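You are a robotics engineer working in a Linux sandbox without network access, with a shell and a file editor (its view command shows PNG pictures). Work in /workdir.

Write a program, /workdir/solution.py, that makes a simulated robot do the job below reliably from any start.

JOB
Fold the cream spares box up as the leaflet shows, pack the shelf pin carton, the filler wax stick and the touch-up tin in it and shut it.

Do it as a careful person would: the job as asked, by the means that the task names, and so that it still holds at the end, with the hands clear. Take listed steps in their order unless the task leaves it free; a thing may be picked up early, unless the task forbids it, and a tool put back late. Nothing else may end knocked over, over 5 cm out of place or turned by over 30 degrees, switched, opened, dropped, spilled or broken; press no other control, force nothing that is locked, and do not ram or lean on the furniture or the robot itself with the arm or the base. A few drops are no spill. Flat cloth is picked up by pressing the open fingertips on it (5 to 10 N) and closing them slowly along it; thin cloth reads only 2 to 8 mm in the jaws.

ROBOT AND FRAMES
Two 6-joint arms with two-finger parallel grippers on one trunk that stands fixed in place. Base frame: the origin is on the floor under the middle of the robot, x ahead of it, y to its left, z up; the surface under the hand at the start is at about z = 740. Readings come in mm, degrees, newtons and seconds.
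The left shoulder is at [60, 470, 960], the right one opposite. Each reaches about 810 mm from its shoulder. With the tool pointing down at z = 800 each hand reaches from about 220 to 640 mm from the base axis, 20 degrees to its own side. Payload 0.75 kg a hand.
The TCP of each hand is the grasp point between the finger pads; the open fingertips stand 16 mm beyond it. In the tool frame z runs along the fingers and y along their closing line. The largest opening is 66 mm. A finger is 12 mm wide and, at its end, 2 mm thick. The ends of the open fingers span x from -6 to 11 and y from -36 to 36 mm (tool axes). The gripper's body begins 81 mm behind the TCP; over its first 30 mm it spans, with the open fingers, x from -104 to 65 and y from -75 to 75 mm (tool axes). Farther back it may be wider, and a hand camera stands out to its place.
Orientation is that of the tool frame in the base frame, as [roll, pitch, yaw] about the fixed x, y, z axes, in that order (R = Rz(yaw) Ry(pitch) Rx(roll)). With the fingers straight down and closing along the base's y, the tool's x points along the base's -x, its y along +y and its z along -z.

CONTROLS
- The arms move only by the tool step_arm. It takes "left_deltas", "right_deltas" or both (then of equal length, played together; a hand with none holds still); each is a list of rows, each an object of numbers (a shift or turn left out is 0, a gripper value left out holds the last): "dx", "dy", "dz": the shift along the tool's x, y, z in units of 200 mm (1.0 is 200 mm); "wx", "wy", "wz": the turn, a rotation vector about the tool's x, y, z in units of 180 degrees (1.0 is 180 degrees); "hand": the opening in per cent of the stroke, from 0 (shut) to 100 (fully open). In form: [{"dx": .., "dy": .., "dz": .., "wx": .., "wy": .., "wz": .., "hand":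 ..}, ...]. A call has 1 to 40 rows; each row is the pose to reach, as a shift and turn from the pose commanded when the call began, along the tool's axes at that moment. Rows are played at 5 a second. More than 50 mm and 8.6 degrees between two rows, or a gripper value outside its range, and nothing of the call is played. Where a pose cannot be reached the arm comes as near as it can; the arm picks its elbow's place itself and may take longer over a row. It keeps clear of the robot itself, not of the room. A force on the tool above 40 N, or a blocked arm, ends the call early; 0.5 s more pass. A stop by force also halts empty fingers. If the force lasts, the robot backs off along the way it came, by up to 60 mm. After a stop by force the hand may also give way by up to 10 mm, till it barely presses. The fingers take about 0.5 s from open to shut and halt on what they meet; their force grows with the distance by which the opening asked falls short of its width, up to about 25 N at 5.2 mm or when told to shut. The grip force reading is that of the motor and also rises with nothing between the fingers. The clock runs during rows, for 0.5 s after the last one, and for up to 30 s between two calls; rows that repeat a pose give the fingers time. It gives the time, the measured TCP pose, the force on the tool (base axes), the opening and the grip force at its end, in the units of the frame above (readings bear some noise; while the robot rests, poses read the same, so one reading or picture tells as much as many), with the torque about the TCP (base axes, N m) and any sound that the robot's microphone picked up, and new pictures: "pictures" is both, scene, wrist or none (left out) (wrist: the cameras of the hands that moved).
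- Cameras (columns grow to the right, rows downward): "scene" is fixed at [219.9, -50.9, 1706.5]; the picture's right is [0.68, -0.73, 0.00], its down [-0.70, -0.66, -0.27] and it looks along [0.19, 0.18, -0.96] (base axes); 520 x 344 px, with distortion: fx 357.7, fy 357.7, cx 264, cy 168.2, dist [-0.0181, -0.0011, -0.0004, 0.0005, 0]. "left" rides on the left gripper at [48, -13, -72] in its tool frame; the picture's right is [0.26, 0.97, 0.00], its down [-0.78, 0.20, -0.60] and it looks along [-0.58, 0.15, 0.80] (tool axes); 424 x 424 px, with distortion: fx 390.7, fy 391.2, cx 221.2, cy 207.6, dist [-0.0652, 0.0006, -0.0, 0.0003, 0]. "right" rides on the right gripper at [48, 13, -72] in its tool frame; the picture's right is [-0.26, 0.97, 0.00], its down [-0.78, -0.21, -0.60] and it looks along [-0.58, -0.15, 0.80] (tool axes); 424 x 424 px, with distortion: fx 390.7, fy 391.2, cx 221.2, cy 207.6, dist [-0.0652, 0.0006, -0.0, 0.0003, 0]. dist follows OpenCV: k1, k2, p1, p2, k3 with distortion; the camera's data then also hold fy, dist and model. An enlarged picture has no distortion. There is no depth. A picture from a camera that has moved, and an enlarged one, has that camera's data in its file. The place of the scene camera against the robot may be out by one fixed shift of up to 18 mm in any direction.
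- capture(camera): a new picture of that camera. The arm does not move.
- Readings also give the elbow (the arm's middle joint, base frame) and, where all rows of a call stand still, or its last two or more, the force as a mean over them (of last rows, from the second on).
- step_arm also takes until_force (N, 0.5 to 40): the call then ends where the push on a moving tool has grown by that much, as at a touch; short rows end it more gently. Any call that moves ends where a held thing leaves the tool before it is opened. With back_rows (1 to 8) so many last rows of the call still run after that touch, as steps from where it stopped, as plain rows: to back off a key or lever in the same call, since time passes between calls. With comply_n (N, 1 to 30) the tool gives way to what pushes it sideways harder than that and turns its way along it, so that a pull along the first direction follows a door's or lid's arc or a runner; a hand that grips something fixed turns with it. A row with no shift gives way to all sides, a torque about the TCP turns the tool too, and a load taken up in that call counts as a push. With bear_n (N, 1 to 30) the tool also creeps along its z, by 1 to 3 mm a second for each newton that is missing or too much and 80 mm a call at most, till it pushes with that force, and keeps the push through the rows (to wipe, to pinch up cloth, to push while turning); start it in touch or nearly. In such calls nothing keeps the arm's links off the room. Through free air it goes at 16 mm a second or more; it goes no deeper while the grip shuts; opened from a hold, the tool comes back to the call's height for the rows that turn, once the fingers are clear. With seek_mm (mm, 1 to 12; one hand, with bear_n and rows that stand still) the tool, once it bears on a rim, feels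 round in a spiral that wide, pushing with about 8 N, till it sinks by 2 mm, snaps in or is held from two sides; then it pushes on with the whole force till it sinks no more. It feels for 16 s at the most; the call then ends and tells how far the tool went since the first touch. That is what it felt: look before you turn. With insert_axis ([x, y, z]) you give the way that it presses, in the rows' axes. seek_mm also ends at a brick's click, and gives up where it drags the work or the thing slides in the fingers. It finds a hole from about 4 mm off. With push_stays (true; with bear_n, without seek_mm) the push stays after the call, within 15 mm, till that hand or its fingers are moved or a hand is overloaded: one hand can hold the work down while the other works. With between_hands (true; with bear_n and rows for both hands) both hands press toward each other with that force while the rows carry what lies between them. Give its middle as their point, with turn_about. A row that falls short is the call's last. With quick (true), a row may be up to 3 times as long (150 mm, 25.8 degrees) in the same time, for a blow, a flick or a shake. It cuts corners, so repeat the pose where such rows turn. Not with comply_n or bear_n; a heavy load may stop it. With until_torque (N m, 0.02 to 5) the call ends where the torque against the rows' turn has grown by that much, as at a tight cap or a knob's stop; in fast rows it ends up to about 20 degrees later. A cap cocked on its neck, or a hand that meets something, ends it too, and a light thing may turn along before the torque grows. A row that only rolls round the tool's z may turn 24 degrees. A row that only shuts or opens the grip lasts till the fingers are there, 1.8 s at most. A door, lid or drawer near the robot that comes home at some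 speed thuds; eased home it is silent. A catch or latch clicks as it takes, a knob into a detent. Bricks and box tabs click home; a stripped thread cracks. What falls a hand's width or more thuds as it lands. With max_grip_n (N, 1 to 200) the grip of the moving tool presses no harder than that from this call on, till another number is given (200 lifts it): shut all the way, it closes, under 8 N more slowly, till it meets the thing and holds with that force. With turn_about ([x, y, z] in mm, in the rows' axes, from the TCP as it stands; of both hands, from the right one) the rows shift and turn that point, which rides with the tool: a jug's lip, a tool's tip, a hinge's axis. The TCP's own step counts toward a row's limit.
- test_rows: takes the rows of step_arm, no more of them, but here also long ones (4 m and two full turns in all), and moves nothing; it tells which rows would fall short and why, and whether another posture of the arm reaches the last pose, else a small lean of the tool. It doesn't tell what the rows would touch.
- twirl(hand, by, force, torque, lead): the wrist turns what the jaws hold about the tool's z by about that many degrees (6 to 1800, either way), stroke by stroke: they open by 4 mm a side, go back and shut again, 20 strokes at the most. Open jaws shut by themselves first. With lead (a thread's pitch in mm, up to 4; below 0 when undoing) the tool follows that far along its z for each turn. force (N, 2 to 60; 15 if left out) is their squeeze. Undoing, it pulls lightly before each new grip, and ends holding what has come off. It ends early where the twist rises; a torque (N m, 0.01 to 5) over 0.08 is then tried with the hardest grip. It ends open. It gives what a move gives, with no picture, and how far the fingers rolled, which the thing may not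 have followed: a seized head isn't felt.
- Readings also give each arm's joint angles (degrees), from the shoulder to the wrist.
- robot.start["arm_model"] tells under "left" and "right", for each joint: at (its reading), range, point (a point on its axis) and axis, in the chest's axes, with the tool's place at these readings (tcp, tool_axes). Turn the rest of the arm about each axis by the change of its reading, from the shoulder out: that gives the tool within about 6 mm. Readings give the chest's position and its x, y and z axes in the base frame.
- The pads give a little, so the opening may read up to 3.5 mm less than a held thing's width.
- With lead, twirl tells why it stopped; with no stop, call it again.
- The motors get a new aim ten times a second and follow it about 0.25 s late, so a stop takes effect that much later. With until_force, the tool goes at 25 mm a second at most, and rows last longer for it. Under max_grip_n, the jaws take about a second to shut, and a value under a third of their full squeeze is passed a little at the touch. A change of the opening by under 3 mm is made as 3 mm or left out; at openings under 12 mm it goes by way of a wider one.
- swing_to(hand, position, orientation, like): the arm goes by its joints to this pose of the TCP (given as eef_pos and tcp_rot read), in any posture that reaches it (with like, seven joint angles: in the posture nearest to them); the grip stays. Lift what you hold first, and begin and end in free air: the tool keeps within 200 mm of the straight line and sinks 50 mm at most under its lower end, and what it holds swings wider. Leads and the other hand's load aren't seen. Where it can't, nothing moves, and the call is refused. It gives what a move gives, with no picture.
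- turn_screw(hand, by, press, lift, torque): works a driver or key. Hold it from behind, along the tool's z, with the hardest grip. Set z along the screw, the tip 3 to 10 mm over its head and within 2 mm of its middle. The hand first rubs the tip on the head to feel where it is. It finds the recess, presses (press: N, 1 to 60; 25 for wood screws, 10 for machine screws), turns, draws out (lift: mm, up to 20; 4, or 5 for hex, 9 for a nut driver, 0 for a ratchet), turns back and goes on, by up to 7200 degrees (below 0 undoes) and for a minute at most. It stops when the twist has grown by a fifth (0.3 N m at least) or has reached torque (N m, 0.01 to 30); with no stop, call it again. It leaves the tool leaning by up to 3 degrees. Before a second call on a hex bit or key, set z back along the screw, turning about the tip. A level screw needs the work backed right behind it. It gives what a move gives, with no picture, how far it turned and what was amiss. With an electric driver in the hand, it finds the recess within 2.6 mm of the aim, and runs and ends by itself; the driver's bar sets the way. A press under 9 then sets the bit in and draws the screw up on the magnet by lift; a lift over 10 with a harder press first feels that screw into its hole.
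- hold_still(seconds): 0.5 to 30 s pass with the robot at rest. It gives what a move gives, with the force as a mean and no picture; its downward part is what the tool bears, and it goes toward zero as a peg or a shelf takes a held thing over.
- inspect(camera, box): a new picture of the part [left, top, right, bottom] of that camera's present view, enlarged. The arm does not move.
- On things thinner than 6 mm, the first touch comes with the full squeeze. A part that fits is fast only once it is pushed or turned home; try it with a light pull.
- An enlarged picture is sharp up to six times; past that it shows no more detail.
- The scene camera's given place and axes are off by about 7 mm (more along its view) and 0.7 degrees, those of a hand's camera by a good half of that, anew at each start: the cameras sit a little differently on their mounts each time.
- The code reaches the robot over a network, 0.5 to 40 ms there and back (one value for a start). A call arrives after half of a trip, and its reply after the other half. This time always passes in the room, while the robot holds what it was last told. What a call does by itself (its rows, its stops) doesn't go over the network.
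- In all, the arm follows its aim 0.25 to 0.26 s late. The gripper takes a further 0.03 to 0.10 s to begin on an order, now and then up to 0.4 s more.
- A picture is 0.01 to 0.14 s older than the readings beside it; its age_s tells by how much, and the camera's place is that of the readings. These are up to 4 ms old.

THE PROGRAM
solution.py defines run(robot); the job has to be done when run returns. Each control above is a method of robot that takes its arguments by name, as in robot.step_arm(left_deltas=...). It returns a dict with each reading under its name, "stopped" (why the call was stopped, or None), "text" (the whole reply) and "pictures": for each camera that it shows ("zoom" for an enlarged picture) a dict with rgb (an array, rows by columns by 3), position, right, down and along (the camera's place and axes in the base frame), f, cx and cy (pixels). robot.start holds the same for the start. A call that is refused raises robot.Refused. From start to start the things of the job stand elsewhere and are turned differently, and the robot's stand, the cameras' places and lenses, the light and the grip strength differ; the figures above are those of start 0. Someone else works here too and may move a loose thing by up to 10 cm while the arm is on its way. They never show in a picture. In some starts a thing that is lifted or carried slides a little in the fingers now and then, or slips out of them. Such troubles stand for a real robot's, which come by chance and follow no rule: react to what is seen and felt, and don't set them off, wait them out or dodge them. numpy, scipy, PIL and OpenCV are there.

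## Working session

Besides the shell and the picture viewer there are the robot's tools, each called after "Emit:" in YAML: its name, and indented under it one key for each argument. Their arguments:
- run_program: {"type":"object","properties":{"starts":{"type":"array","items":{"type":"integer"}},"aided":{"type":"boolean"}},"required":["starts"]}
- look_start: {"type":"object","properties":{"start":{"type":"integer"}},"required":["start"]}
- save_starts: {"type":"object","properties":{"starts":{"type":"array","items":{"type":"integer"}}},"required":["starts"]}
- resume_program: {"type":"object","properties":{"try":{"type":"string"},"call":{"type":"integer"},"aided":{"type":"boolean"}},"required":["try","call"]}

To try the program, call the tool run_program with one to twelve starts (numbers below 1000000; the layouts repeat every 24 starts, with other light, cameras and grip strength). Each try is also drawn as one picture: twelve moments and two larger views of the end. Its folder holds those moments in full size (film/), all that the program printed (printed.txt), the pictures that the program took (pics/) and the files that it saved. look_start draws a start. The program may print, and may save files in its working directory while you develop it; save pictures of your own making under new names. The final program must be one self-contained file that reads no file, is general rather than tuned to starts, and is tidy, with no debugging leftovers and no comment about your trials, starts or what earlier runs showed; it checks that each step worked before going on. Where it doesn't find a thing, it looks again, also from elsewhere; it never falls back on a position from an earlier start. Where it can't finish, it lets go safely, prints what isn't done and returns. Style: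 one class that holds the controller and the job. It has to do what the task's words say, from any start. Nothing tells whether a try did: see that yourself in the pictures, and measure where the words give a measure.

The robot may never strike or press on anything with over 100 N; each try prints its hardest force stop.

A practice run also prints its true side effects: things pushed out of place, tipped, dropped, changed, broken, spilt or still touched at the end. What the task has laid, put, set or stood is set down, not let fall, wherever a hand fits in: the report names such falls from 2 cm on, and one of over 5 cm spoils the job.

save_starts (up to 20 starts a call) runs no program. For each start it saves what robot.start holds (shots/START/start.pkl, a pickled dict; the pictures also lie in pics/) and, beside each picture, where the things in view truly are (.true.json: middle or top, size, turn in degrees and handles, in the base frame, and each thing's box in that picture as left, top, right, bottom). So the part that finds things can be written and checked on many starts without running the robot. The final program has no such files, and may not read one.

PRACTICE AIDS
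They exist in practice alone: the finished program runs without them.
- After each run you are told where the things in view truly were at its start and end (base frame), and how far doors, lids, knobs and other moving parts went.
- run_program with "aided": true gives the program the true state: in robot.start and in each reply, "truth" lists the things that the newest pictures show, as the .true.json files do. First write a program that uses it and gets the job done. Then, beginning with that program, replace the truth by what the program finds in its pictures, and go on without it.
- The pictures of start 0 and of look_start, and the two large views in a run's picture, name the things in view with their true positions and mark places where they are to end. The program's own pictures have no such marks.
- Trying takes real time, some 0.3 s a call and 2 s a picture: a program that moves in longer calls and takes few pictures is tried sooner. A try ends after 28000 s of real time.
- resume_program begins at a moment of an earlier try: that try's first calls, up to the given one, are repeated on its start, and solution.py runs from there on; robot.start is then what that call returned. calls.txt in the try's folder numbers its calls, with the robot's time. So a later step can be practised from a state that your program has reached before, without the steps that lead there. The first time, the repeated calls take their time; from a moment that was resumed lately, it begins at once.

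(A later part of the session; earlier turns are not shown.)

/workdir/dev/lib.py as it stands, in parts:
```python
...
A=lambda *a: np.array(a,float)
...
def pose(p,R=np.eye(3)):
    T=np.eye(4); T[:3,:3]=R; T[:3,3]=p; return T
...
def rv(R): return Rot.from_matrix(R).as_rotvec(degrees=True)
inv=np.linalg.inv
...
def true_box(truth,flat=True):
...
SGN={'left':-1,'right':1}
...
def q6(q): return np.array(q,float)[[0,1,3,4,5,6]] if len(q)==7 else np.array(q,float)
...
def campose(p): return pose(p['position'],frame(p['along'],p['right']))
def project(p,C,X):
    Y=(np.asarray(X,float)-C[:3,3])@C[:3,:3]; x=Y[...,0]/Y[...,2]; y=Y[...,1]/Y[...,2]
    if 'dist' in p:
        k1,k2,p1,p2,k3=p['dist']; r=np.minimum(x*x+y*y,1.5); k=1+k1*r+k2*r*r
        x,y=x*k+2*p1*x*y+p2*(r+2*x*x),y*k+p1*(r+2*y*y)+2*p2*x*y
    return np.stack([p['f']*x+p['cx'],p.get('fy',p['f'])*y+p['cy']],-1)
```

Emit:
run_program:
  starts: [18,15,16]
  aided: true

```text
start 18: the program ran to its end; ended at 152 s after 116 calls; force stops 0; side effects: none; picture: runs/006_start18/film.png
truly, at the start (base frame, mm): cream spares box middle [371.0, -6.0, 741.0], turned -90.0 degrees; shelf pin carton middle [312.0, 276.0, 749.0], turned -107.0 degrees; cream spares box inside top [375.0, -6.0, 743.0], turned -90.0 degrees; filler wax stick middle [486.0, 245.0, 748.0], turned 90.0 degrees; touch-up tin middle [296.0, -285.0, 750.0], turned 113.0 degrees; cream spares box left front ear middle [288.0, 108.0, 741.0], turned to -0.0 degrees (shut 90.0, open 0.0); cream spares box left wall top middle [371.0, 152.0, 741.0], turned to 0.0 degrees (shut 90.0, open 0.0); cream spares box left outer wall middle [371.0, 118.0, 741.0], turned to -0.0 degrees (shut 90.0, open 0.0); cream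 spares box left inner wall middle [371.0, 185.0, 741.0], turned to 0.0 degrees (shut 90.0, open 0.0); cream spares box left back ear middle [454.0, 107.0, 741.0], turned to 0.0 degrees (shut 90.0, open 0.0); cream spares box front wall middle [286.0, -6.0, 741.0], turned to 0.0 degrees (shut 90.0, open 0.0); cream spares box right front ear middle [287.0, -119.0, 741.0], turned to -0.0 degrees (shut 90.0, open 0.0); cream spares box right outer wall middle [370.0, -130.0, 741.0], turned to -0.0 degrees (shut 90.0, open 0.0); cream spares box back wall middle [455.0, -6.0, 741.0], turned to -0.0 degrees (shut 90.0, open 0.0); cream spares box right wall top middle [370.0, -164.0, 741.0], turned to 0.0 degrees (shut 90.0, open 0.0); cream spares box left lid wing middle [539.0, 98.0, 741.0], turned to 0.0 degrees (shut 90.0, open 0.0)
truly, at the end (base frame, mm): cream spares box middle [371.0, -6.0, 741.0], turned -90.0 degrees; shelf pin carton middle [312.0, 276.0, 749.0], turned -107.0 degrees; cream spares box inside top [375.0, -6.0, 743.0], turned -90.0 degrees; filler wax stick middle [486.0, 245.0, 748.0], turned 90.0 degrees; touch-up tin middle [296.0, -285.0, 750.0], turned 113.0 degrees; cream spares box right inner wall middle [370.0, -197.0, 741.0], turned to 0.0 degrees (shut 90.0, open 0.0); cream spares box left inner wall middle [371.0, 185.0, 741.0], turned to 0.0 degrees (shut 90.0, open 0.0); cream spares box right wall top middle [370.0, -164.0, 741.0], turned to 0.0 degrees (shut 90.0, open 0.0); cream spares box left wall top middle [371.0, 152.0, 741.0], turned to 0.0 degrees (shut 90.0, open 0.0); cream spares box right outer wall middle [370.0, -130.0, 741.0], turned to -0.0 degrees (shut 90.0, open 0.0); cream spares box left outer wall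 middle [371.0, 118.0, 741.0], turned to -0.0 degrees (shut 90.0, open 0.0); cream spares box right front ear middle [287.0, -119.0, 741.0], turned to -0.0 degrees (shut 90.0, open 0.0); cream spares box left front ear middle [288.0, 108.0, 741.0], turned to -0.0 degrees (shut 90.0, open 0.0); cream spares box right back ear middle [453.0, -120.0, 741.0], turned to 0.0 degrees (shut 90.0, open 0.0); cream spares box left back ear middle [454.0, 107.0, 741.0], turned to 0.0 degrees (shut 90.0, open 0.0)
truly, parts that move: cream spares box left front ear turns from 90 (shut) to 0 (open) degrees: -0 at the start, -0 to -0 on the way, -0 at the end; cream spares box left wall top turns from 90 (shut) to 0 (open) degrees: 0 at the start, 0 to 0 on the way, 0 at the end; cream spares box left outer wall turns from 90 (shut) to 0 (open) degrees: -0 at the start, -0 to -0 on the way, -0 at the end; cream spares box left inner wall turns from 90 (shut) to 0 (open) degrees: 0 at the start, 0 to 0 on the way, 0 at the end; cream spares box left back ear turns from 90 (shut) to 0 (open) degrees: 0 at the start, 0 to 0 on the way, 0 at the end; cream spares box front wall turns from 90 (shut) to 0 (open) degrees: 0 at the start, 0 to 0 on the way, 0 at the end; cream spares box right front ear turns from 90 (shut) to 0 (open) degrees: -0 at the start, -0 to -0 on the way, -0 at the end; cream spares box right outer wall turns from 90 (shut) to 0 (open) degrees: -0 at the start, -0 to -0 on the way, -0 at the end

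start 15: the program ran to its end; ended at 140 s after 116 calls; force stops 0; side effects: none; picture: runs/006_start15/film.png
truly, at the start (base frame, mm): cream spares box middle [328.0, -24.0, 741.0], turned -96.0 degrees; shelf pin carton middle [366.0, 278.0, 749.0], turned -131.0 degrees; cream spares box inside top [332.0, -24.0, 743.0], turned -96.0 degrees; filler wax stick middle [473.0, 204.0, 748.0], turned 13.0 degrees; touch-up tin middle [400.0, -280.0, 750.0], turned -66.0 degrees; cream spares box right outer wall middle [315.0, -147.0, 741.0], turned to -0.0 degrees (shut 90.0, open 0.0); cream spares box right wall top middle [312.0, -181.0, 741.0], turned to 0.0 degrees (shut 90.0, open 0.0); cream spares box right back ear middle [399.0, -145.0, 741.0], turned to 0.0 degrees (shut 90.0, open 0.0); cream spares box right inner wall middle [309.0, -214.0, 741.0], turned to 0.0 degrees (shut 90.0, open 0.0); cream spares box right front ear middle [234.0, -129.0, 741.0], turned to -0.0 degrees (shut 90.0, open 0.0); cream spares box back wall middle [412.0, -32.0, 741.0], turned to -0.0 degrees (shut 90.0, open 0.0); cream spares box front wall middle [244.0, -15.0, 741.0], turned to -0.0 degrees (shut 90.0, open 0.0); cream spares box left inner wall middle [347.0, 166.0, 741.0], turned to 0.0 degrees (shut 90.0, open 0.0); cream spares box left wall top middle [344.0, 133.0, 741.0], turned to 0.0 degrees (shut 90.0, open 0.0); cream spares box right lid wing middle [484.0, -144.0, 741.0], turned to 0.0 degrees (shut 90.0, open 0.0); cream spares box left outer wall middle [340.0, 100.0, 741.0], turned to -0.0 degrees (shut 90.0, open 0.0)
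truly, at the end (base frame, mm): cream spares box middle [328.0, -24.0, 741.0], turned -96.0 degrees; shelf pin carton middle [366.0, 278.0, 749.0], turned -131.0 degrees; cream spares box inside top [332.0, -24.0, 743.0], turned -96.0 degrees; filler wax stick middle [473.0, 204.0, 748.0], turned 13.0 degrees; touch-up tin middle [400.0, -280.0, 750.0], turned -66.0 degrees; cream spares box right inner wall middle [309.0, -214.0, 741.0], turned to 0.0 degrees (shut 90.0, open 0.0); cream spares box right wall top middle [312.0, -181.0, 741.0], turned to 0.0 degrees (shut 90.0, open 0.0); cream spares box left inner wall middle [347.0, 166.0, 741.0], turned to 0.0 degrees (shut 90.0, open 0.0); cream spares box right outer wall middle [315.0, -147.0, 741.0], turned to -0.0 degrees (shut 90.0, open 0.0); cream spares box left wall top middle [344.0, 133.0, 741.0], turned to 0.0 degrees (shut 90.0, open 0.0); cream spares box right back ear middle [399.0, -145.0, 741.0], turned to 0.0 degrees (shut 90.0, open 0.0); cream spares box right front ear middle [234.0, -129.0, 741.0], turned to -0.0 degrees (shut 90.0, open 0.0); cream spares box left outer wall middle [340.0, 100.0, 741.0], turned to -0.0 degrees (shut 90.0, open 0.0); cream spares box right lid wing middle [484.0, -144.0, 741.0], turned to 0.0 degrees (shut 90.0, open 0.0); cream spares box left front ear middle [256.0, 98.0, 741.0], turned to -0.0 degrees (shut 90.0, open 0.0); cream spares box left back ear middle [422.0, 81.0, 741.0], turned to 0.0 degrees (shut 90.0, open 0.0)
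truly, parts that move: cream spares box right outer wall turns from 90 (shut) to 0 (open) degrees: -0 at the start, -0 to -0 on the way, -0 at the end; cream spares box right wall top turns from 90 (shut) to 0 (open) degrees: 0 at the start, 0 to 0 on the way, 0 at the end; cream spares box right back ear turns from 90 (shut) to 0 (open) degrees: 0 at the start, 0 to 0 on the way, 0 at the end; cream spares box right inner wall turns from 90 (shut) to 0 (open) degrees: 0 at the start, 0 to 0 on the way, 0 at the end; cream spares box right front ear turns from 90 (shut) to 0 (open) degrees: -0 at the start, -0 to -0 on the way, -0 at the end; cream spares box back wall turns from 90 (shut) to 0 (open) degrees: -0 at the start, -0 to -0 on the way, -0 at the end; cream spares box front wall turns from 90 (shut) to 0 (open) degrees: -0 at the start, -0 to -0 on the way, -0 at the end; cream spares box left inner wall turns from 90 (shut) to 0 (open) degrees: 0 at the start, 0 to 0 on the way, 0 at the end

start 16: the program ran to its end; ended at 147 s after 116 calls; force stops 0; side effects: none; picture: runs/006_start16/film.png
truly, at the start (base frame, mm): cream spares box middle [379.0, 48.0, 741.0], turned -99.0 degrees; shelf pin carton middle [356.0, 321.0, 749.0], turned -143.0 degrees; cream spares box inside top [383.0, 47.0, 743.0], turned -99.0 degrees; filler wax stick middle [278.0, 464.0, 748.0], turned 107.0 degrees; touch-up tin middle [565.0, -248.0, 750.0], turned -10.0 degrees; cream spares box right front ear middle [280.0, -52.0, 741.0], turned to -0.0 degrees (shut 90.0, open 0.0); cream spares box right outer wall middle [360.0, -75.0, 741.0], turned to -0.0 degrees (shut 90.0, open 0.0); cream spares box left inner wall middle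 [407.0, 237.0, 741.0], turned to 0.0 degrees (shut 90.0, open 0.0); cream spares box right wall top middle [355.0, -108.0, 741.0], turned to 0.0 degrees (shut 90.0, open 0.0); cream spares box front wall middle [295.0, 60.0, 741.0], turned to 0.0 degrees (shut 90.0, open 0.0); cream spares box left wall top middle [402.0, 204.0, 741.0], turned to 0.0 degrees (shut 90.0, open 0.0); cream spares box right inner wall middle [350.0, -141.0, 741.0], turned to 0.0 degrees (shut 90.0, open 0.0); cream spares box left outer wall middle [397.0, 170.0, 741.0], turned to -0.0 degrees (shut 90.0, open 0.0); cream spares box left front ear middle [313.0, 173.0, 741.0], turned to -0.0 degrees (shut 90.0, open 0.0); cream spares box right back ear middle [444.0, -77.0, 741.0], turned to 0.0 degrees (shut 90.0, open 0.0); cream spares box left back ear middle [478.0, 148.0, 741.0], turned to 0.0 degrees (shut 90.0, open 0.0)
truly, at the end (base frame, mm): cream spares box middle [379.0, 48.0, 741.0], turned -99.0 degrees; shelf pin carton middle [356.0, 321.0, 749.0], turned -143.0 degrees; cream spares box inside top [383.0, 47.0, 743.0], turned -99.0 degrees; filler wax stick middle [278.0, 464.0, 748.0], turned 107.0 degrees; touch-up tin middle [565.0, -248.0, 750.0], turned -10.0 degrees; cream spares box left inner wall middle [407.0, 237.0, 741.0], turned to 0.0 degrees (shut 90.0, open 0.0); cream spares box left wall top middle [402.0, 204.0, 741.0], turned to 0.0 degrees (shut 90.0, open 0.0); cream spares box left front ear middle [313.0, 173.0, 741.0], turned to -0.0 degrees (shut 90.0, open 0.0); cream spares box left outer wall middle [397.0, 170.0, 741.0], turned to -0.0 degrees (shut 90.0, open 0.0); cream spares box right inner wall middle [350.0, -141.0, 741.0],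 turned to 0.0 degrees (shut 90.0, open 0.0); cream spares box left back ear middle [478.0, 148.0, 741.0], turned to 0.0 degrees (shut 90.0, open 0.0); cream spares box right wall top middle [355.0, -108.0, 741.0], turned to 0.0 degrees (shut 90.0, open 0.0); cream spares box right outer wall middle [360.0, -75.0, 741.0], turned to -0.0 degrees (shut 90.0, open 0.0); cream spares box right back ear middle [444.0, -77.0, 741.0], turned to 0.0 degrees (shut 90.0, open 0.0); cream spares box front wall middle [295.0, 60.0, 741.0], turned to 0.0 degrees (shut 90.0, open 0.0)
truly, parts that move: cream spares box right front ear turns from 90 (shut) to 0 (open) degrees: -0 at the start, -0 to -0 on the way, -0 at the end; cream spares box right outer wall turns from 90 (shut) to 0 (open) degrees: -0 at the start, -0 to -0 on the way, -0 at the end; cream spares box left inner wall turns from 90 (shut) to 0 (open) degrees: 0 at the start, 0 to 0 on the way, 0 at the end; cream spares box right wall top turns from 90 (shut) to 0 (open) degrees: 0 at the start, 0 to 0 on the way, 0 at the end; cream spares box front wall turns from 90 (shut) to 0 (open) degrees: 0 at the start, 0 to 0 on the way, 0 at the end; cream spares box left wall top turns from 90 (shut) to 0 (open) degrees: 0 at the start, 0 to 0 on the way, 0 at the end; cream spares box right inner wall turns from 90 (shut) to 0 (open) degrees: 0 at the start, 0 to 0 on the way, 0 at the end; cream spares box left outer wall turns from 90 (shut) to 0 (open) degrees: -0 at the start, -0 to -0 on the way, -0 at the end
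```

```bash
cd /workdir; tail -qn1 runs/006*/log.txt; cat > tmp/rect.py <<'E'
import sys; sys.path.insert(0,'/workdir/dev')
from lib import *; import cv2,json
rec=pickle.load(open('runs/006_start18/rec.pkl','rb'))
ps=[r for r in rec if r.get('cam')=='scene']
B=true_box(ps[0]['truth'])
S=3; us=np.arange(-250,250,1/S); vs=np.arange(300,-140,-1/S); U,V=np.meshgrid(us,vs)
X=np.stack([U,V,0*U+2.8],-1)@B[:3,:3].T+B[:3,3]
out=np.zeros(U.shape+(3,),np.uint8)
for r in ps[1:]:
    p=r['pic']; uv=project(p,campose(p),X).astype(np.float32); H,W=p['rgb'].shape[:2]
    im=cv2.remap(p['rgb'],uv[...,0],uv[...,1],cv2.INTER_LINEAR); m=(uv[...,0]>1)&(uv[...,0]<W-2)&(uv[...,1]>1)&(uv[...,1]<H-2)
    out[m]=im[m]
cv2.imwrite('tmp/rect.png',out[...,::-1])
E
python3 tmp/rect.py
```

```text
real time 148.9001383781433
real time 153.59894967079163
real time 155.3376133441925
```

View /workdir/tmp/rect.png

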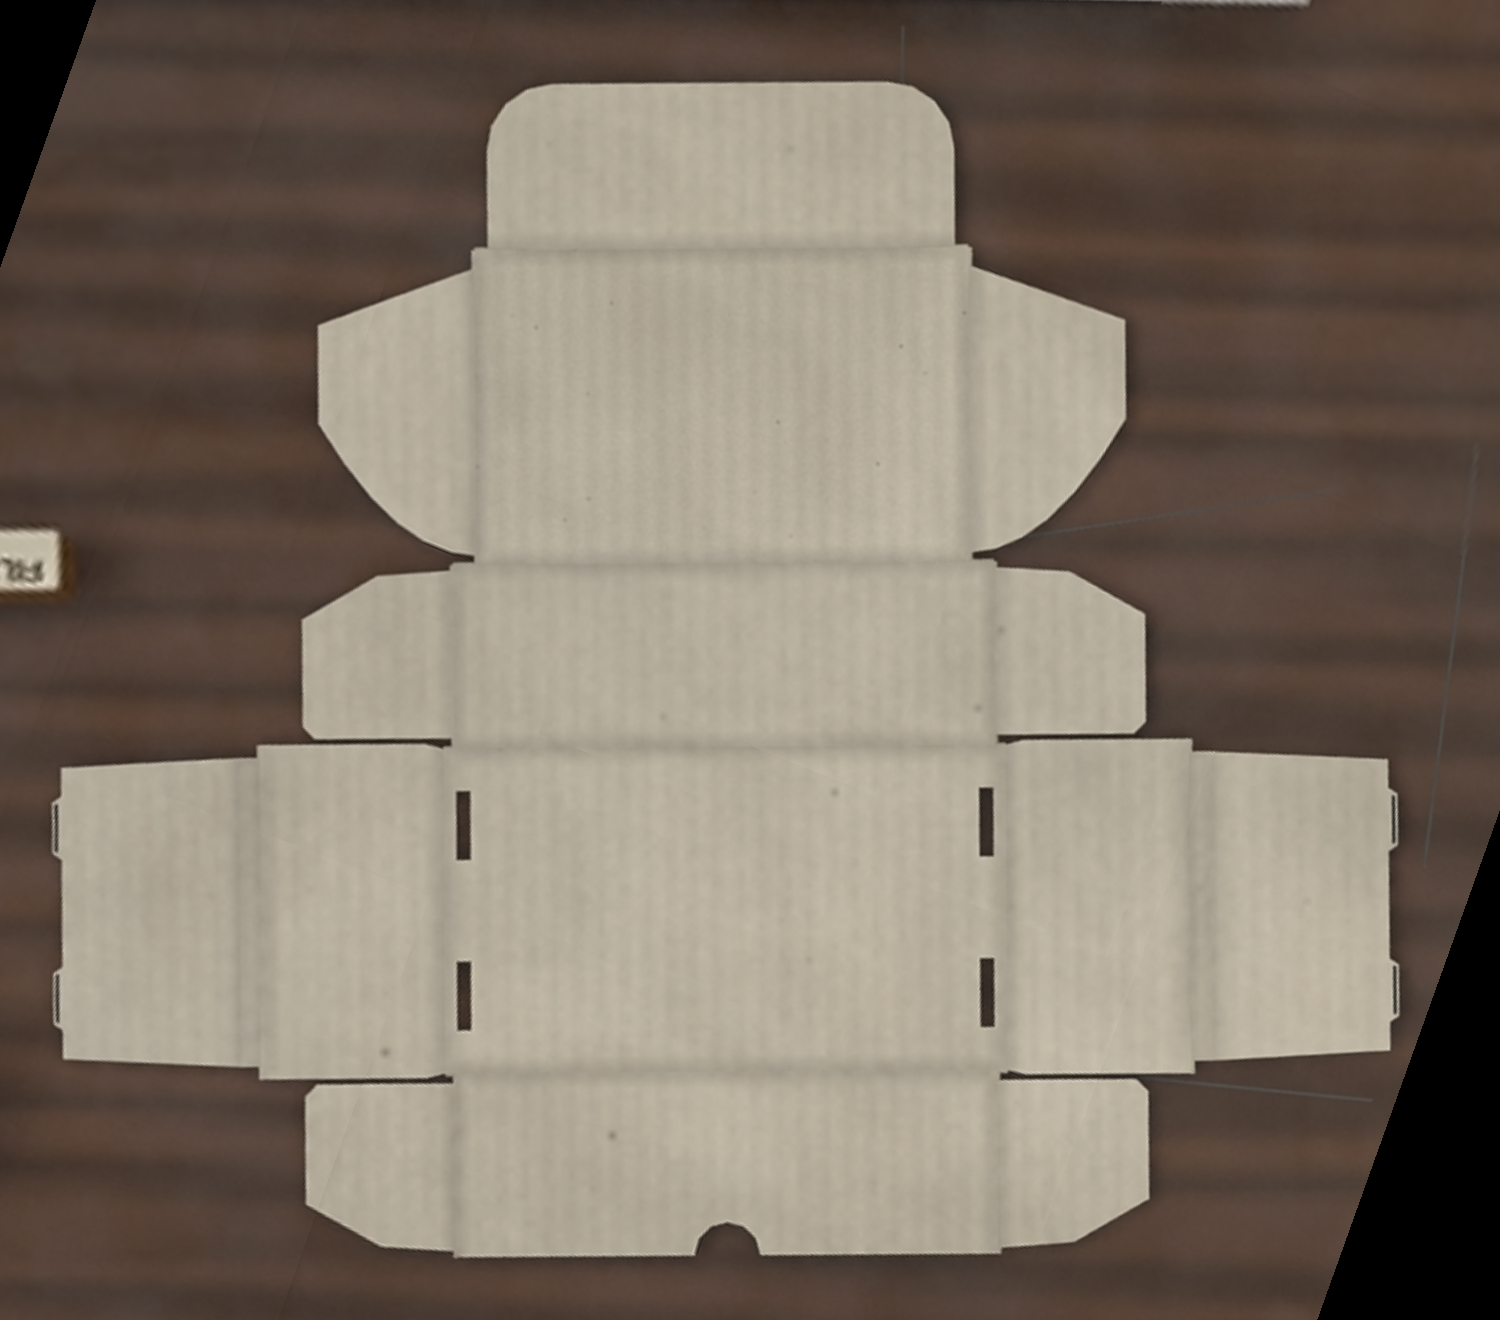

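```bash
cd /workdir; cat > dev/vis.py <<'E'
from lib import *
import cv2
from scipy.ndimage import map_coordinates
TH=2.8
HALF=[(0,-104.5),(5.5,-106),(9,-109.5),(10.7,-115),(91,-115),(91,-113.3),(115.5,-111.5),(140.3,-97.5),(140.3,-61),(136.5,-57.5),(136.5,-55.6),(155.5,-55.6),(155.5,-51.6),(220.7,-48.4),(220.7,-38.7),(223.7,-37),(223.7,-19.7),(220.7,-18),
(220.7,18),(223.7,19.7),(223.7,37),(220.7,38.7),(220.7,48.4),(155.5,51.6),(155.5,55.6),(136.5,55.6),(136.5,57.5),(140.3,61),(140.3,97.5),(115.5,111.5),(91,113.3),(91,119.5),(100,123.5),(108,129.5),(116.5,138),(125,149),(134.4,162.5),(134.4,195.3),(83,213.5),(83,220.3),(77.8,220.3),(77.8,253),(76.5,261),(71.5,269),(64,273.8),(56,275.2),(0,275.2)]
OUT=np.array(HALF+[(-u,v) for u,v in HALF[-2:0:-1]])
def edge_points(step=3):
    P=[];N=[];I=[]
    polys=[OUT]+[np.array([(u-2.3,v-11.3),(u-2.3,v+11.3),(u+2.3,v+11.3),(u+2.3,v-11.3)]) for u in(-87,87) for v in(-28.3,28.3)]
    k=0
    for poly in polys:
      for a,b in zip(poly,np.roll(poly,-1,0)):
        L=np.linalg.norm(b-a); k+=1
        if L<7 or abs(a[0])>222: continue
        t=(b-a)/L; n=max(int((L-2)/step),1)
        for s in 1.5+(np.arange(n)+.5)/n*(L-3): P.append([*(a+t*s),TH]); N.append([t[1],-t[0],0]); I.append(k-1)
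    return np.array(P),np.array(N),np.array(I)
EP,EN,EI=edge_points()
def upd(C,x): return C@pose(x[:3],Rot.from_rotvec(x[3:],degrees=True).as_matrix())
def fit_cam(p,C,fmask,dbg=None):
    g=p['rgb'][...,1].astype(np.float32); gs=cv2.GaussianBlur(g,(0,0),0.8); H,W=g.shape
    thr,_=cv2.threshold(gs[~fmask].astype(np.uint8),0,255,cv2.THRESH_OTSU); con=gs[(gs>thr)&~fmask].mean()-gs[(gs<=thr)&~fmask].mean()
    m=np.where(fmask,0,np.where(gs>thr,1,-1)).astype(np.float32); m=cv2.resize(m,None,fx=.25,fy=.25,interpolation=cv2.INTER_AREA)
    best=None
    for it in range(2):
      C0=C
      for roll in (-6,-3,0,3,6):
        C1=upd(C0,A(0,0,0,0,0,roll)); uv=project(p,C1,EP[EI<len(OUT)])/4+20
        t=-np.ones((m.shape[0]+40,m.shape[1]+40),np.float32); cv2.fillPoly(t,[np.round(np.clip(uv,-2000,2000)).astype(np.int32)],1)
        sc=cv2.matchTemplate(t,m,cv2.TM_CCORR); _,v,_,loc=cv2.minMaxLoc(sc)
        if best is None or v>best: best=v; C=upd(C1,np.degrees(A(0,0,0,-(loc[1]-20)*4/p['f'],(loc[0]-20)*4/p['f'],0)))
    for rng in (30,20,12,8,5,3,3):
        uv=project(p,C,EP); tt=project(p,C,EP+np.cross([0,0,1],EN)*.5)-uv; n=np.c_[-tt[:,1],tt[:,0]]; n/=np.linalg.norm(n,axis=1)[:,None]
        n*=np.sign(((project(p,C,EP+EN*.5)-uv)*n).sum(1))[:,None]
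        ok=(uv>3).all(1)&(uv[:,0]<W-4)&(uv[:,1]<H-4)&((EP-C[:3,3])@C[:3,2]>30)
        s=np.arange(-rng-1,rng+1.01,.5); q=uv[:,None]+s[None,:,None]*n[:,None]
        v=map_coordinates(gs,[q[...,1],q[...,0]],order=1,mode='nearest'); fm=map_coordinates(fmask.astype(np.uint8),[q[...,1],q[...,0]],order=0,cval=1)
        d=(v[:,:-2]-v[:,2:]); ss=s[1:-1]; d0=np.where(fm[:,1:-1]>0,0,d)
        k=np.clip((d0*(1-.5*np.abs(ss)/rng)).argmax(1),2,len(ss)-3); i=np.arange(len(k))
        k=k+np.stack([d[i,k-1],d[i,k],d[i,k+1]],1).argmax(1)-1
        a,b,c=d[i,k-1],d[i,k],d[i,k+1]; off=ss[k]+.5*np.clip(.5*(a-c)/(a-2*b+c-1e-6),-1,1); ok&=(d0[i,k]>con*.12)
        tgt=(uv+off[:,None]*n)[ok]; P=EP[ok]; nn=n[ok]
        for j in range(4):
            f=lambda C:((project(p,C,P)-tgt)*nn).sum(1); r=f(C); J=np.stack([(f(upd(C,e*.01))-r)/.01 for e in np.eye(6)],1)
            w=1/(1+(r/max(rng/(3+2*j),.4))**2); Hh=J.T@(J*w[:,None]); C=upd(C,-np.linalg.solve(Hh+np.eye(6)*.02,J.T@(w*r)))
    return C,Hh,dict(n=ok.sum(),inl=(abs(r)<1).sum(),rms=np.sqrt(np.median(r**2))*1.48,r=r,ok=ok)
E
cat > tmp/cal1.py <<'E'
import sys; sys.path.insert(0,'/workdir/dev')
from vis import *
np.set_printoptions(precision=1,suppress=True,linewidth=200)
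res={}
for st in (18,15,16):
  rec=pickle.load(open(f'runs/006_start{st}/rec.pkl','rb'))
  B=true_box([r for r in rec if r.get('cam')=='scene'][0]['truth'])
  for h in SGN:
    ps=[r for r in rec if r.get('cam')==h]
    st_=np.array([r['pic']['rgb'][...,1] for r in ps]); fm=cv2.dilate((np.percentile(st_,90,axis=0)<60).astype(np.uint8),np.ones((9,9)))>0
    out=[]
    for r in ps:
        p=r['pic']; C,Hh,info=fit_cam(p,inv(B)@campose(p),fm)
        D=inv(campose(p))@B@C
        out.append(dict(q=q6(r['read'][h+'_joint angles']),C=B@C,Cr=campose(p),H=Hh,info=info,cmd=r['cmd'][h],read=r['read']))
        if st==18 and h=='left': print(h,info['n'],info['inl'],round(info['rms'],2),(B@C)[:3,3]-p['position'],rv((B@C)[:3,:3]@campose(p)[:3,:3].T),q6(r['read'][h+'_joint angles']))
    res[st,h]=out; print(st,h,[(int(o['info']['inl']*100/o['info']['n'])) for o in out],fm.mean())
pickle.dump(res,open('tmp/cal1.pkl','wb'))
E
time python3 tmp/cal1.py
```

```text
left 240 240 0.14 [-3.2 -8.4 -7. ] [-1.  -3.   2.7] [ 35.3  23.4 111.1  44.5  48.5 -57.3]
left 260 260 0.22 [-8.2 -5.1 -9.6] [-3.4 -2.3 -0.2] [ 34.8  29.3  77.3  -8.2  72.3 -82.9]
left 327 327 0.14 [ -3.3 -11.7  -4.9] [-3.4 -1.8  1.4] [ 57.4   9.1 124.4  15.2  31.5  10.8]
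left 292 292 0.18 [-9.6 -3.5 -5.9] [-2.9 -3.2  0.8] [  24.6   31.4   71.1   10.    81.1 -120.9]
left 247 247 0.15 [-4.7 -5.9 -4.6] [-4.2 -0.6  0.2] [59.9 29.  70.2  1.9 79.8 72.8]
left 299 299 0.22 [ -7.7  -6.2 -12.4] [-3.9  0.8 -1.1] [ 69.7  24.8  86.9 -25.6  83.2  -1. ]
left 379 379 0.19 [-7.8 -4.3 -7.9] [-3.2 -2.7 -0.2] [  29.4   21.4   79.2   -5.5   73.3 -100.8]
left 283 283 0.21 [-6.1 -4.1 -4.8] [-1.7 -3.3  1.9] [  24.    36.9   86.3   25.2   51.5 -113.6]
left 182 182 0.15 [ -9.5  -6.5 -13.5] [-3.6  1.1 -1.2] [ 63.7  19.9 108.7 -41.7  57.2 -27.8]
left 164 164 0.16 [-11.2  -3.  -14.4] [-4.2 -1.4 -0.4] [ 48.9  34.4  70.3 -10.5  95.2 -49.1]
left 38 14 2.34 [145.8  -8.3  61.9] [ 0.5 42.1  7.4] [60.5 35.4 74.7 -0.4 62.3 62.9]
left 276 276 0.21 [-5.8 -5.3 -3.9] [-2.6 -3.   1.3] [  35.7   25.5  106.    11.    29.1 -101.3]
left 278 278 0.17 [ -6.1 -11.9  -6.3] [-3.9 -1.5  0.3] [ 48.   12.6 127.1 -12.8  20.3 -23.1]
left 197 197 0.17 [-5.2 -7.3 -7.7] [-3.5 -1.9  1.6] [46.  24.7 82.6 23.9 78.  38.2]
left 345 345 0.19 [-7.3 -2.2 -3.5] [-2.  -3.3  1.7] [  19.8   38.3   69.5   23.8   66.4 -135.9]
left 161 161 0.11 [-3.9 -9.3 -7.4] [-2.6 -2.6  1.7] [ 40.5  33.4  91.6  23.1  52.9 -38. ]
left 370 370 0.19 [-4.9 -9.6 -5.6] [-3.7 -1.4  1.4] [53.  16.5 87.  20.4 74.  34.6]
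left 360 360 0.15 [-6.  -8.6 -8.5] [-3.1 -2.7  0.8] [ 34.    1.  115.1   6.4  59.5 -55.3]
left 76 32 2.06 [50.1 27.4 14.8] [ -3.3  16.9 -10.7] [ 74.1  38.3  88.8 -34.   61.6  74.3]
left 188 186 0.19 [-7.5 -8.1 -9.7] [-2.3 -3.   2.1] [ 26.4  50.7  55.5  30.6  89.6 -22.9]
left 306 306 0.2 [-6.7 -5.6 -4.2] [-3.4 -2.3 -0.1] [  36.7   21.3   96.8   -9.4   36.1 -102.8]
left 335 335 0.15 [-2.5 -8.1 -8.3] [-0.6 -3.1  2.8] [ 31.4  15.7 119.4  47.2  50.1 -40. ]
left 277 275 0.22 [-7.5 -5.2 -6.4] [-2.7 -3.   1.1] [  28.5   40.5   73.5   12.4   62.7 -103.7]
left 268 268 0.15 [-6.1 -7.6 -4.1] [-3.7  1.3 -1.1] [ 78.8  48.4  59.5 -23.7  75.9  91.3]
left 124 124 0.18 [-0.3 -9.  -5.5] [-2.8 -2.3  2.1] [ 51.9  27.1 101.   29.   40.6  25.1]
left 346 346 0.17 [-4.  -7.1 -5.6] [-3.3 -1.9  1.9] [44.4 18.4 83.8 29.3 76.2 46.1]
18 left [100, 100, 100, 100, 100, 100, 100, 100, 100, 100, 36, 100, 100, 100, 100, 100, 100, 100, 42, 98, 100, 100, 99, 100, 100, 100] 0.14786178355286578
18 right [100, 100, 100, 98, 100, 100, 100, 100, 99, 100, 100, 100, 96, 100, 100, 100, 100, 100, 97, 100, 100, 99, 100, 99, 100, 100] 0.17263149697401212
15 left [100, 100, 100, 100, 100, 100, 100, 100, 100, 100, 100, 100, 100, 100, 100, 100, 100, 100, 100, 99, 68, 100, 100, 99, 100, 100] 0.128437611249555
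15 right [66, 100, 100, 100, 100, 100, 99, 100, 100, 100, 100, 100, 100, 100, 100, 100, 99, 100, 97, 98, 100, 100, 100, 100, 100, 100] 0.17958459416162334
16 left [100, 100, 100, 100, 100, 100, 100, 100, 100, 100, 70, 100, 100, 100, 100, 100, 100, 100, 68, 99, 100, 100, 100, 99, 40, 100] 0.1747563634745461
16 right [100, 100, 100, 99, 100, 100, 100, 100, 100, 100, 100, 100, 100, 100, 100, 100, 100, 100, 100, 100, 100, 100, 100, 100, 100, 100] 0.16814813990744037
real	0m5.336s
user	0m5.456s
sys	0m0.108s
```

```bash
cd /workdir; cat > tmp/cal2.py <<'E'
import sys; sys.path.insert(0,'/workdir/dev')
from vis import *
from scipy.optimize import least_squares
np.set_printoptions(precision=2,suppress=True,linewidth=220)
res=pickle.load(open('tmp/cal1.pkl','rb'))
def torque(h,q):
    T,P,Ax=fk(h,q,True); tau=np.zeros(6)
    for m,c,n in((0.75,(T@A(-12,0,-125,1))[:3],6),(0.75,(P[2]+P[3])/2,3),(0.8,P[1]*.3+P[2]*.7,2)):
        for j in range(n): tau[j]+=Ax[j]@np.cross(c-P[j],[0,0,-9.81*m])/1000
    return tau
for (st,h),out in res.items():
    out=[o for o in out if o['info']['inl']>0.95*o['info']['n'] and o['info']['n']>150]
    for o in out:
        o['T']=pose(o['read'][h+'_eef_pos'],Rot.from_euler('xyz',o['read'][h+'_tcp_rot'],degrees=True).as_matrix()); o['q']=ik(h,o['T'])[0]; o['tau']=torque(h,o['q']); o['M']=inv(o['T'])@o['Cr']
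    if st==18: print(np.mean([o['M'] for o in out],0).round(4).tolist())
    for mode in (0,1,2):
        def f(x,raw=False):
            r=[]
            for o in out:
                dq=x[:6].copy()
                if mode>0: dq+=x[12:18]*o['tau']
                if mode>1: dq+=x[18:24]*np.tanh(o['tau']/.02)
                Tp=pose([x[24],x[25],0],rot([0,0,1],x[26]))@fk(h,o['q']+dq); Cp=upd(Tp@o['M'],x[6:12]); D=inv(Tp)@o['C']@inv(Cp)@Tp
                if raw: r.append(np.r_[Tp[:3,:3]@D[:3,3],ik(h,fk(h,o['q']+dq)@D)[0]-o['q']-dq])
                else: r.append(np.r_[D[:3,3],rv(D[:3,:3])*4])
            if raw: return np.array(r)
            return np.r_[np.ravel(r),x[:6]/3,x[6:9]/3,x[9:12]/.4,x[12:24]/2,x[24:26]/.5,x[26]/.1]
        s=least_squares(f,np.zeros(27),loss='soft_l1'); r=f(s.x,True)
        print(st,h,mode,'res',r.std(0),'off',s.x[:6],'cam',s.x[6:12]); 
        if mode: print('      comp',s.x[12:18],'lash',s.x[18:24])
    if st==18 and h=='right':
        for o,e in zip(out,r): print(e,o['tau'],o['q']-ik(h,o['cmd'])[0])
E
time python3 tmp/cal2.py
```

```text
[[0.257, -0.7758, -0.5762, 49.1598], [0.9664, 0.2057, 0.1541, -12.4731], [-0.0011, -0.5965, 0.8026, -73.435], [0.0, 0.0, 0.0, 1.0]]
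18 left 0 res [0.34 0.45 0.4  0.04 0.13 0.25 0.21 0.19 0.21] off [ 1.23  0.02 -0.19  1.43 -3.76 -0.58] cam [-1.87 -1.91  8.07  0.03 -0.02  0.03]
18 left 1 res [0.34 0.43 0.41 0.04 0.13 0.25 0.2  0.2  0.21] off [ 1.2  -0.05 -0.17  1.45 -3.77 -0.57] cam [-1.91 -2.    8.14  0.02 -0.02  0.03]
      comp [ 0.    0.    0.02  0.3  -0.15 -0.14] lash [-0.  0. -0. -0. -0.  0.]
18 left 2 res [0.38 0.39 0.4  0.04 0.13 0.25 0.19 0.2  0.21] off [ 1.2  -0.04 -0.07  1.44 -3.76 -0.58] cam [-1.92 -1.99  8.14  0.02 -0.02  0.03]
      comp [-0.    0.   -0.01  0.54 -0.52  0.12] lash [-0.   -0.02 -0.03 -0.06  0.05 -0.02]
[[-0.2549, -0.7752, -0.578, 48.2891], [0.967, -0.2044, -0.1524, 11.5979], [0.0, -0.5977, 0.8017, -73.2116], [0.0, 0.0, 0.0, 1.0]]
18 right 0 res [0.34 0.47 0.59 0.07 0.07 0.1  0.24 0.18 0.27] off [ 0.49 -0.11 -0.02 -0.99 -0.31 -2.67] cam [-6.72 -2.74 -0.05  0.24  0.26  0.19]
18 right 1 res [0.32 0.35 0.56 0.07 0.07 0.09 0.22 0.16 0.25] off [ 0.47  0.02 -0.4  -0.96 -0.32 -2.69] cam [-6.68 -2.63 -0.21  0.19  0.25  0.18]
      comp [-0.   -0.02  0.15  0.5  -0.07  0.32] lash [ 0.  0. -0. -0. -0.  0.]
18 right 2 res [0.32 0.35 0.56 0.07 0.07 0.09 0.22 0.16 0.24] off [ 0.47  0.   -0.28 -0.96 -0.31 -2.68] cam [-6.67 -2.67 -0.15  0.18  0.25  0.18]
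      comp [-0.   -0.02  0.14  0.45  0.01 -0.11] lash [ 0.    0.   -0.12  0.02 -0.    0.06]
[-0.07  0.25  0.56 -0.02 -0.1  -0.    0.1  -0.03 -0.17] [ 0.    6.22  2.5   0.19 -0.04 -0.03] [-2.73 -4.06  5.32  1.76 -0.96  0.72]
[-0.18  0.16 -0.59 -0.05  0.09 -0.01  0.52  0.04 -0.42] [ 0.    6.5   2.64 -0.13  0.16 -0.04] [-3.94 -3.    5.54  4.98 -0.92 -4.47]
[ 0.32  0.61 -0.47  0.07  0.16  0.01 -0.42 -0.17  0.5 ] [ 0.    2.8   2.72  0.11  0.12 -0.04] [-4.27 -4.28  3.34  4.9   0.17 -4.46]
[ 0.77  0.3   0.27 -0.2  -0.04  0.02  0.07 -0.28 -0.14] [ 0.    2.63  2.94  0.09  0.19 -0.03] [-3.03 -4.66  3.55  3.01  1.94 -1.43]
[ 0.06 -0.31  0.16 -0.03 -0.05  0.03 -0.01  0.02 -0.03] [ 0.    5.73  3.12 -0.    0.09  0.01] [-3.55 -4.32  5.7   1.74 -0.6  -1.29]
[ 0.11  0.09  0.41 -0.02 -0.01 -0.07  0.02  0.08 -0.02] [ 0.    4.39  3.15 -0.14  0.12  0.03] [-5.07 -3.05  3.54  1.71  1.71 -1.74]
[ 0.3  -0.54  0.21 -0.1   0.05 -0.1   0.08  0.19 -0.09] [ 0.    7.97  3.23 -0.06 -0.07  0.  ] [-4.42 -5.85 10.44  1.63 -3.37 -1.25]
[-0.18 -0.07  0.4  -0.01 -0.05 -0.01  0.08  0.08 -0.14] [ 0.    6.51  2.68  0.19 -0.04 -0.02] [-3.06 -2.87  5.28  1.95 -1.16  0.05]
[ 0.35 -0.29  0.66 -0.08 -0.01 -0.11  0.05  0.17 -0.09] [ 0.    7.12  3.2   0.04 -0.03 -0.01] [-3.71 -3.91  7.38  1.51 -2.25 -0.46]
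[-0.41  0.43 -1.11  0.12  0.04  0.18 -0.03 -0.28  0.08] [ 0.    4.61  2.86 -0.21  0.02 -0.01] [-5.84 -2.34  3.58  1.78  1.95 -2.87]
[-0.17 -0.    0.34 -0.    0.01 -0.09  0.05  0.16 -0.07] [ 0.    7.32  2.95  0.07 -0.03 -0.01] [-3.36 -4.72  7.47  1.77 -2.09 -0.15]
[-0.05 -0.06 -0.39 -0.01  0.04  0.04  0.   -0.08 -0.04] [ 0.    4.79  2.67  0.03  0.13 -0.01] [-3.36 -2.97  4.09  2.39  0.28 -1.22]
[-0.01 -0.18 -0.19 -0.02 -0.    0.04  0.   -0.03  0.08] [ 0.    5.97  3.3  -0.05  0.14 -0.02] [-5.09 -3.35  5.62  2.6  -0.72 -2.24]
[ 0.4  -0.16 -0.61 -0.13  0.02  0.1   0.13 -0.24 -0.12] [ 0.    5.31  2.99 -0.01  0.05 -0.01] [-4.58 -2.99  4.48  2.32 -0.07 -1.12]
[ 0.09 -0.17  0.38 -0.06 -0.03 -0.02  0.08  0.07 -0.07] [ 0.    7.31  3.19 -0.03  0.01  0.01] [-3.93 -4.77  7.56  1.65 -1.94 -0.99]
[-0.53 -0.19 -0.98  0.04  0.02  0.19 -0.01 -0.22  0.03] [ 0.    6.59  2.82 -0.16  0.09  0.02] [-4.54 -2.98  5.15  2.57 -0.29 -2.63]
[ 0.26 -0.73  0.24 -0.06  0.04 -0.13 -0.1   0.24  0.01] [ 0.    6.78  2.94 -0.08  0.06 -0.  ] [-4.38 -3.    6.11  2.3  -1.   -1.82]
[-0.53  0.65  0.75  0.06 -0.02 -0.16  0.09  0.15 -0.17] [ 0.    7.22  2.63  0.26 -0.17 -0.04] [-2.65 -4.76  7.03  1.65 -1.89  0.91]
[-0.19  0.3  -0.89  0.05  0.18  0.03 -0.65  0.02  0.74] [ 0.    5.22  1.96  0.1  -0.17 -0.05] [-2.48 -2.74  4.58 -0.08 -0.97  2.22]
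[-0.14  0.09  0.06  0.01 -0.03  0.03  0.02 -0.05 -0.1 ] [ 0.    5.34  2.53  0.2  -0.02 -0.02] [-3.22 -3.08  4.87  2.1  -0.79 -0.82]
15 left 0 res [0.49 0.44 0.53 0.1  0.1  0.24 0.17 0.23 0.17] off [-1.72 -0.45  0.68  4.22 -0.07 -0.28] cam [-1.66  0.84 13.72 -0.47  0.05  0.07]
15 left 1 res [0.51 0.41 0.54 0.1  0.1  0.24 0.16 0.23 0.16] off [-1.71 -0.5   0.74  4.21 -0.08 -0.28] cam [-1.65  0.9  13.66 -0.46  0.05  0.07]
      comp [-0.    0.01 -0.02 -0.23 -0.08  0.03] lash [ 0.  0.  0. -0.  0.  0.]
15 left 2 res [0.51 0.4  0.53 0.1  0.1  0.24 0.16 0.23 0.16] off [-1.71 -0.34  0.48  4.2  -0.09 -0.28] cam [-1.65  0.91 13.63 -0.46  0.05  0.07]
      comp [ 0.    0.01 -0.   -0.25  0.17  0.11] lash [ 0.   -0.15  0.21  0.   -0.04 -0.01]
15 right 0 res [0.59 0.27 0.51 0.09 0.29 0.45 0.06 0.28 0.16] off [ 0.42  0.11 -0.18 -1.17 -0.   -2.36] cam [ 1.65  2.06 -1.01 -0.03 -0.01 -0.07]
15 right 1 res [0.57 0.27 0.51 0.09 0.29 0.46 0.06 0.28 0.15] off [ 0.44  0.08 -0.02 -1.19  0.04 -2.35] cam [ 1.63  2.   -0.79 -0.04  0.   -0.07]
      comp [ 0.    0.   -0.07  0.18 -0.03  0.58] lash [0. 0. 0. 0. 0. 0.]
15 right 2 res [0.56 0.26 0.51 0.09 0.29 0.47 0.07 0.28 0.15] off [ 0.44  0.04 -0.02 -1.18  0.05 -2.34] cam [ 1.64  1.98 -0.75 -0.04 -0.   -0.07]
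      comp [-0.    0.01 -0.07  0.27 -0.14  0.07] lash [-0.    0.02 -0.01 -0.    0.02  0.07]
16 left 0 res [0.22 0.35 0.39 0.05 0.09 0.15 0.08 0.13 0.09] off [ 0.6   0.03 -0.08 -0.8  -0.78  2.54] cam [ 6.56  1.49  2.27  0.07  0.12 -0.02]
16 left 1 res [0.24 0.36 0.39 0.05 0.09 0.16 0.07 0.12 0.09] off [ 0.57 -0.05 -0.07 -0.77 -0.75  2.54] cam [ 6.52  1.36  2.46  0.07  0.12 -0.01]
      comp [0.   0.   0.   0.37 0.21 0.02] lash [ 0. -0. -0.  0. -0. -0.]
16 left 2 res [0.24 0.36 0.39 0.05 0.09 0.16 0.07 0.12 0.09] off [ 0.57 -0.03 -0.05 -0.77 -0.76  2.54] cam [ 6.52  1.36  2.46  0.07  0.12 -0.01]
      comp [-0.    0.    0.01  0.39  0.21  0.06] lash [-0.   -0.02 -0.02 -0.01 -0.   -0.  ]
16 right 0 res [0.34 0.31 0.29 0.05 0.08 0.14 0.08 0.13 0.12] off [-0.24 -0.06 -0.2   1.85 -0.5  -3.14] cam [ 3.27  1.88  3.22 -0.28  0.17  0.03]
16 right 1 res [0.35 0.32 0.3  0.06 0.1  0.15 0.1  0.14 0.14] off [-0.29 -0.25 -0.31  1.86 -0.54 -3.16] cam [ 3.28  1.78  3.17 -0.29  0.17  0.02]
      comp [-0.    0.02  0.08  0.3   0.02 -0.24] lash [0. 0. 0. 0. 0. 0.]
16 right 2 res [0.34 0.3  0.29 0.06 0.11 0.15 0.1  0.15 0.14] off [-0.29 -0.17 -0.23  1.86 -0.55 -3.16] cam [ 3.29  1.8   3.1  -0.28  0.17  0.03]
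      comp [-0.    0.02  0.09  0.31  0.38  0.03] lash [ 0.   -0.07 -0.1  -0.01 -0.05 -0.03]
real	0m15.320s
user	0m15.436s
sys	0m0.056s
```

```bash
cd /workdir; grep -v "joints allow a turn about the tool's z of: \[[-0-9., ]*\]\"\]$" runs/006_start18/log.txt | cut -c1-250 | head; grep -c . runs/006_start18/log.txt; grep -E "reach|short" runs/006_start1*/log.txt | cut -c1-250 | head -5; cat > tmp/t.py <<'E'
import sys; sys.path.insert(0,'/workdir/dev')
from lib import *
np.set_printoptions(precision=1,suppress=True,linewidth=220)
rec=pickle.load(open('runs/006_start18/rec.pkl','rb'))
for h in SGN:
  prev=None;k=0
  for r in rec:
    if 'cam' in r: continue
    c=r['cmd'][h]
    if prev is not None and np.allclose(prev,c): continue
    prev=c; M=pose(r['read'][h+'_eef_pos'],Rot.from_euler('xyz',r['read'][h+'_tcp_rot'],degrees=True).as_matrix())
    k+=1
    if k<8: print(h,r['n'],c[:3,3],M[:3,3]-c[:3,3],rv(M[:3,:3]@c[:3,:3].T),r['read'][h+'_force'])
E
python3 tmp/t.py
```

```text
[[ -0.    1.    0.  370.7]
 [ -1.   -0.    0.   -6.1]
 [  0.    0.    1.  740. ]
 [  0.    0.    0.    1. ]]
real time 155.3376133441925
57
runs/006_start15/log.txt:  text: ["right hand out of reach, approached as far as the arm can: row 1 (row 1: the arm would meet the robot's body; short by 12.0 mm and 7.0 degrees)", "right joints allow a turn about the tool's z of: [100.0, -10.0]"]
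runs/006_start15/log.txt:  text: ['right hand out of reach, approached as far as the arm can: row 10 (row 10: the arm is stretched; short by 17.0 mm and 6.0 degrees)', "right joints allow a turn about the tool's z of: [250.0, -90.0]"]
runs/006_start16/log.txt:  text: ["right hand out of reach, approached as far as the arm can: row 11 (row 11: the arm would meet the robot's body; short by 26.0 mm and 3.0 degrees)", "right joints allow a turn about the tool's z of: [120.0, 0.0]"]
runs/006_start18/log.txt:  text: ["right hand out of reach, approached as far as the arm can: row 10 (row 10: the arm would meet the robot's body; short by 28.0 mm and 4.0 degrees)", "right joints allow a turn about the tool's z of: [110.0, 0.0]"]
left 1 [ 330.  430. 1000.] [ 0.1 -1.3 -5. ] [ 0.4  1.1 -0. ] [5.4, -1.2, 1.4]
left 11 [337.4 143.3 838.5] [-5.5  5.2 -5.8] [1.1 1.  0.2] [-4.9, 3.1, 1.9]
left 13 [482.1 209.3 918.2] [-4.1  2.7 -9.2] [1.  1.3 0.5] [-3.8, 3.1, 0.5]
left 15 [241.5 133.1 860. ] [-0.4  3.6 -9.7] [ 1.2  1.  -0.3] [3.9, -3.4, -2.3]
left 17 [493.8 235.9 933. ] [-4.3 -0.4 -9.2] [ 0.6  1.1 -0. ] [-9.4, 3.5, -1.7]
left 19 [303.6  32.3 955.2] [-0.4  4.  -9.5] [ 1.2  0.9 -0.1] [-4.0, 8.4, -1.2]
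left 21 [283.8 109.3 934.4] [  0.2   1.7 -13.4] [1.5 0.6 0.7] [3.1, -7.3, -0.6]
right 1 [ 281.5  -63.  1069.4] [-0.5  0.3  0.1] [ 0.1  0.1 -0. ] [-0.1, 0.0, -0.7]
right 2 [ 330. -430. 1000.] [-0.4  2.2 -5. ] [-0.2  1.1  0. ] [5.9, 2.0, 0.8]
right 64 [237.5 -81.2 813.2] [  6.7 -30.3   6.4] [ 0.3  1.6 -4.2] [-1.3, -6.1, 1.0]
right 66 [325.2 -98.  838.4] [  1.1 -36.8   3.5] [ 0.3  1.7 -3.5] [-4.3, -5.0, 0.5]
right 68 [ 392.6 -191.2  875.7] [ -3.3 -34.6  -2.9] [ 0.3  2.2 -3.9] [2.6, 5.3, -2.7]
right 70 [343.5 -63.4 844.5] [  2.1 -34.6   3.2] [-0.1  2.2 -3. ] [-5.7, -7.2, 1.4]
right 72 [ 436.5 -111.7  816.3] [  0.7 -37.   -0.4] [ 0.6  1.8 -3.5] [1.6, 2.2, -1.2]
```

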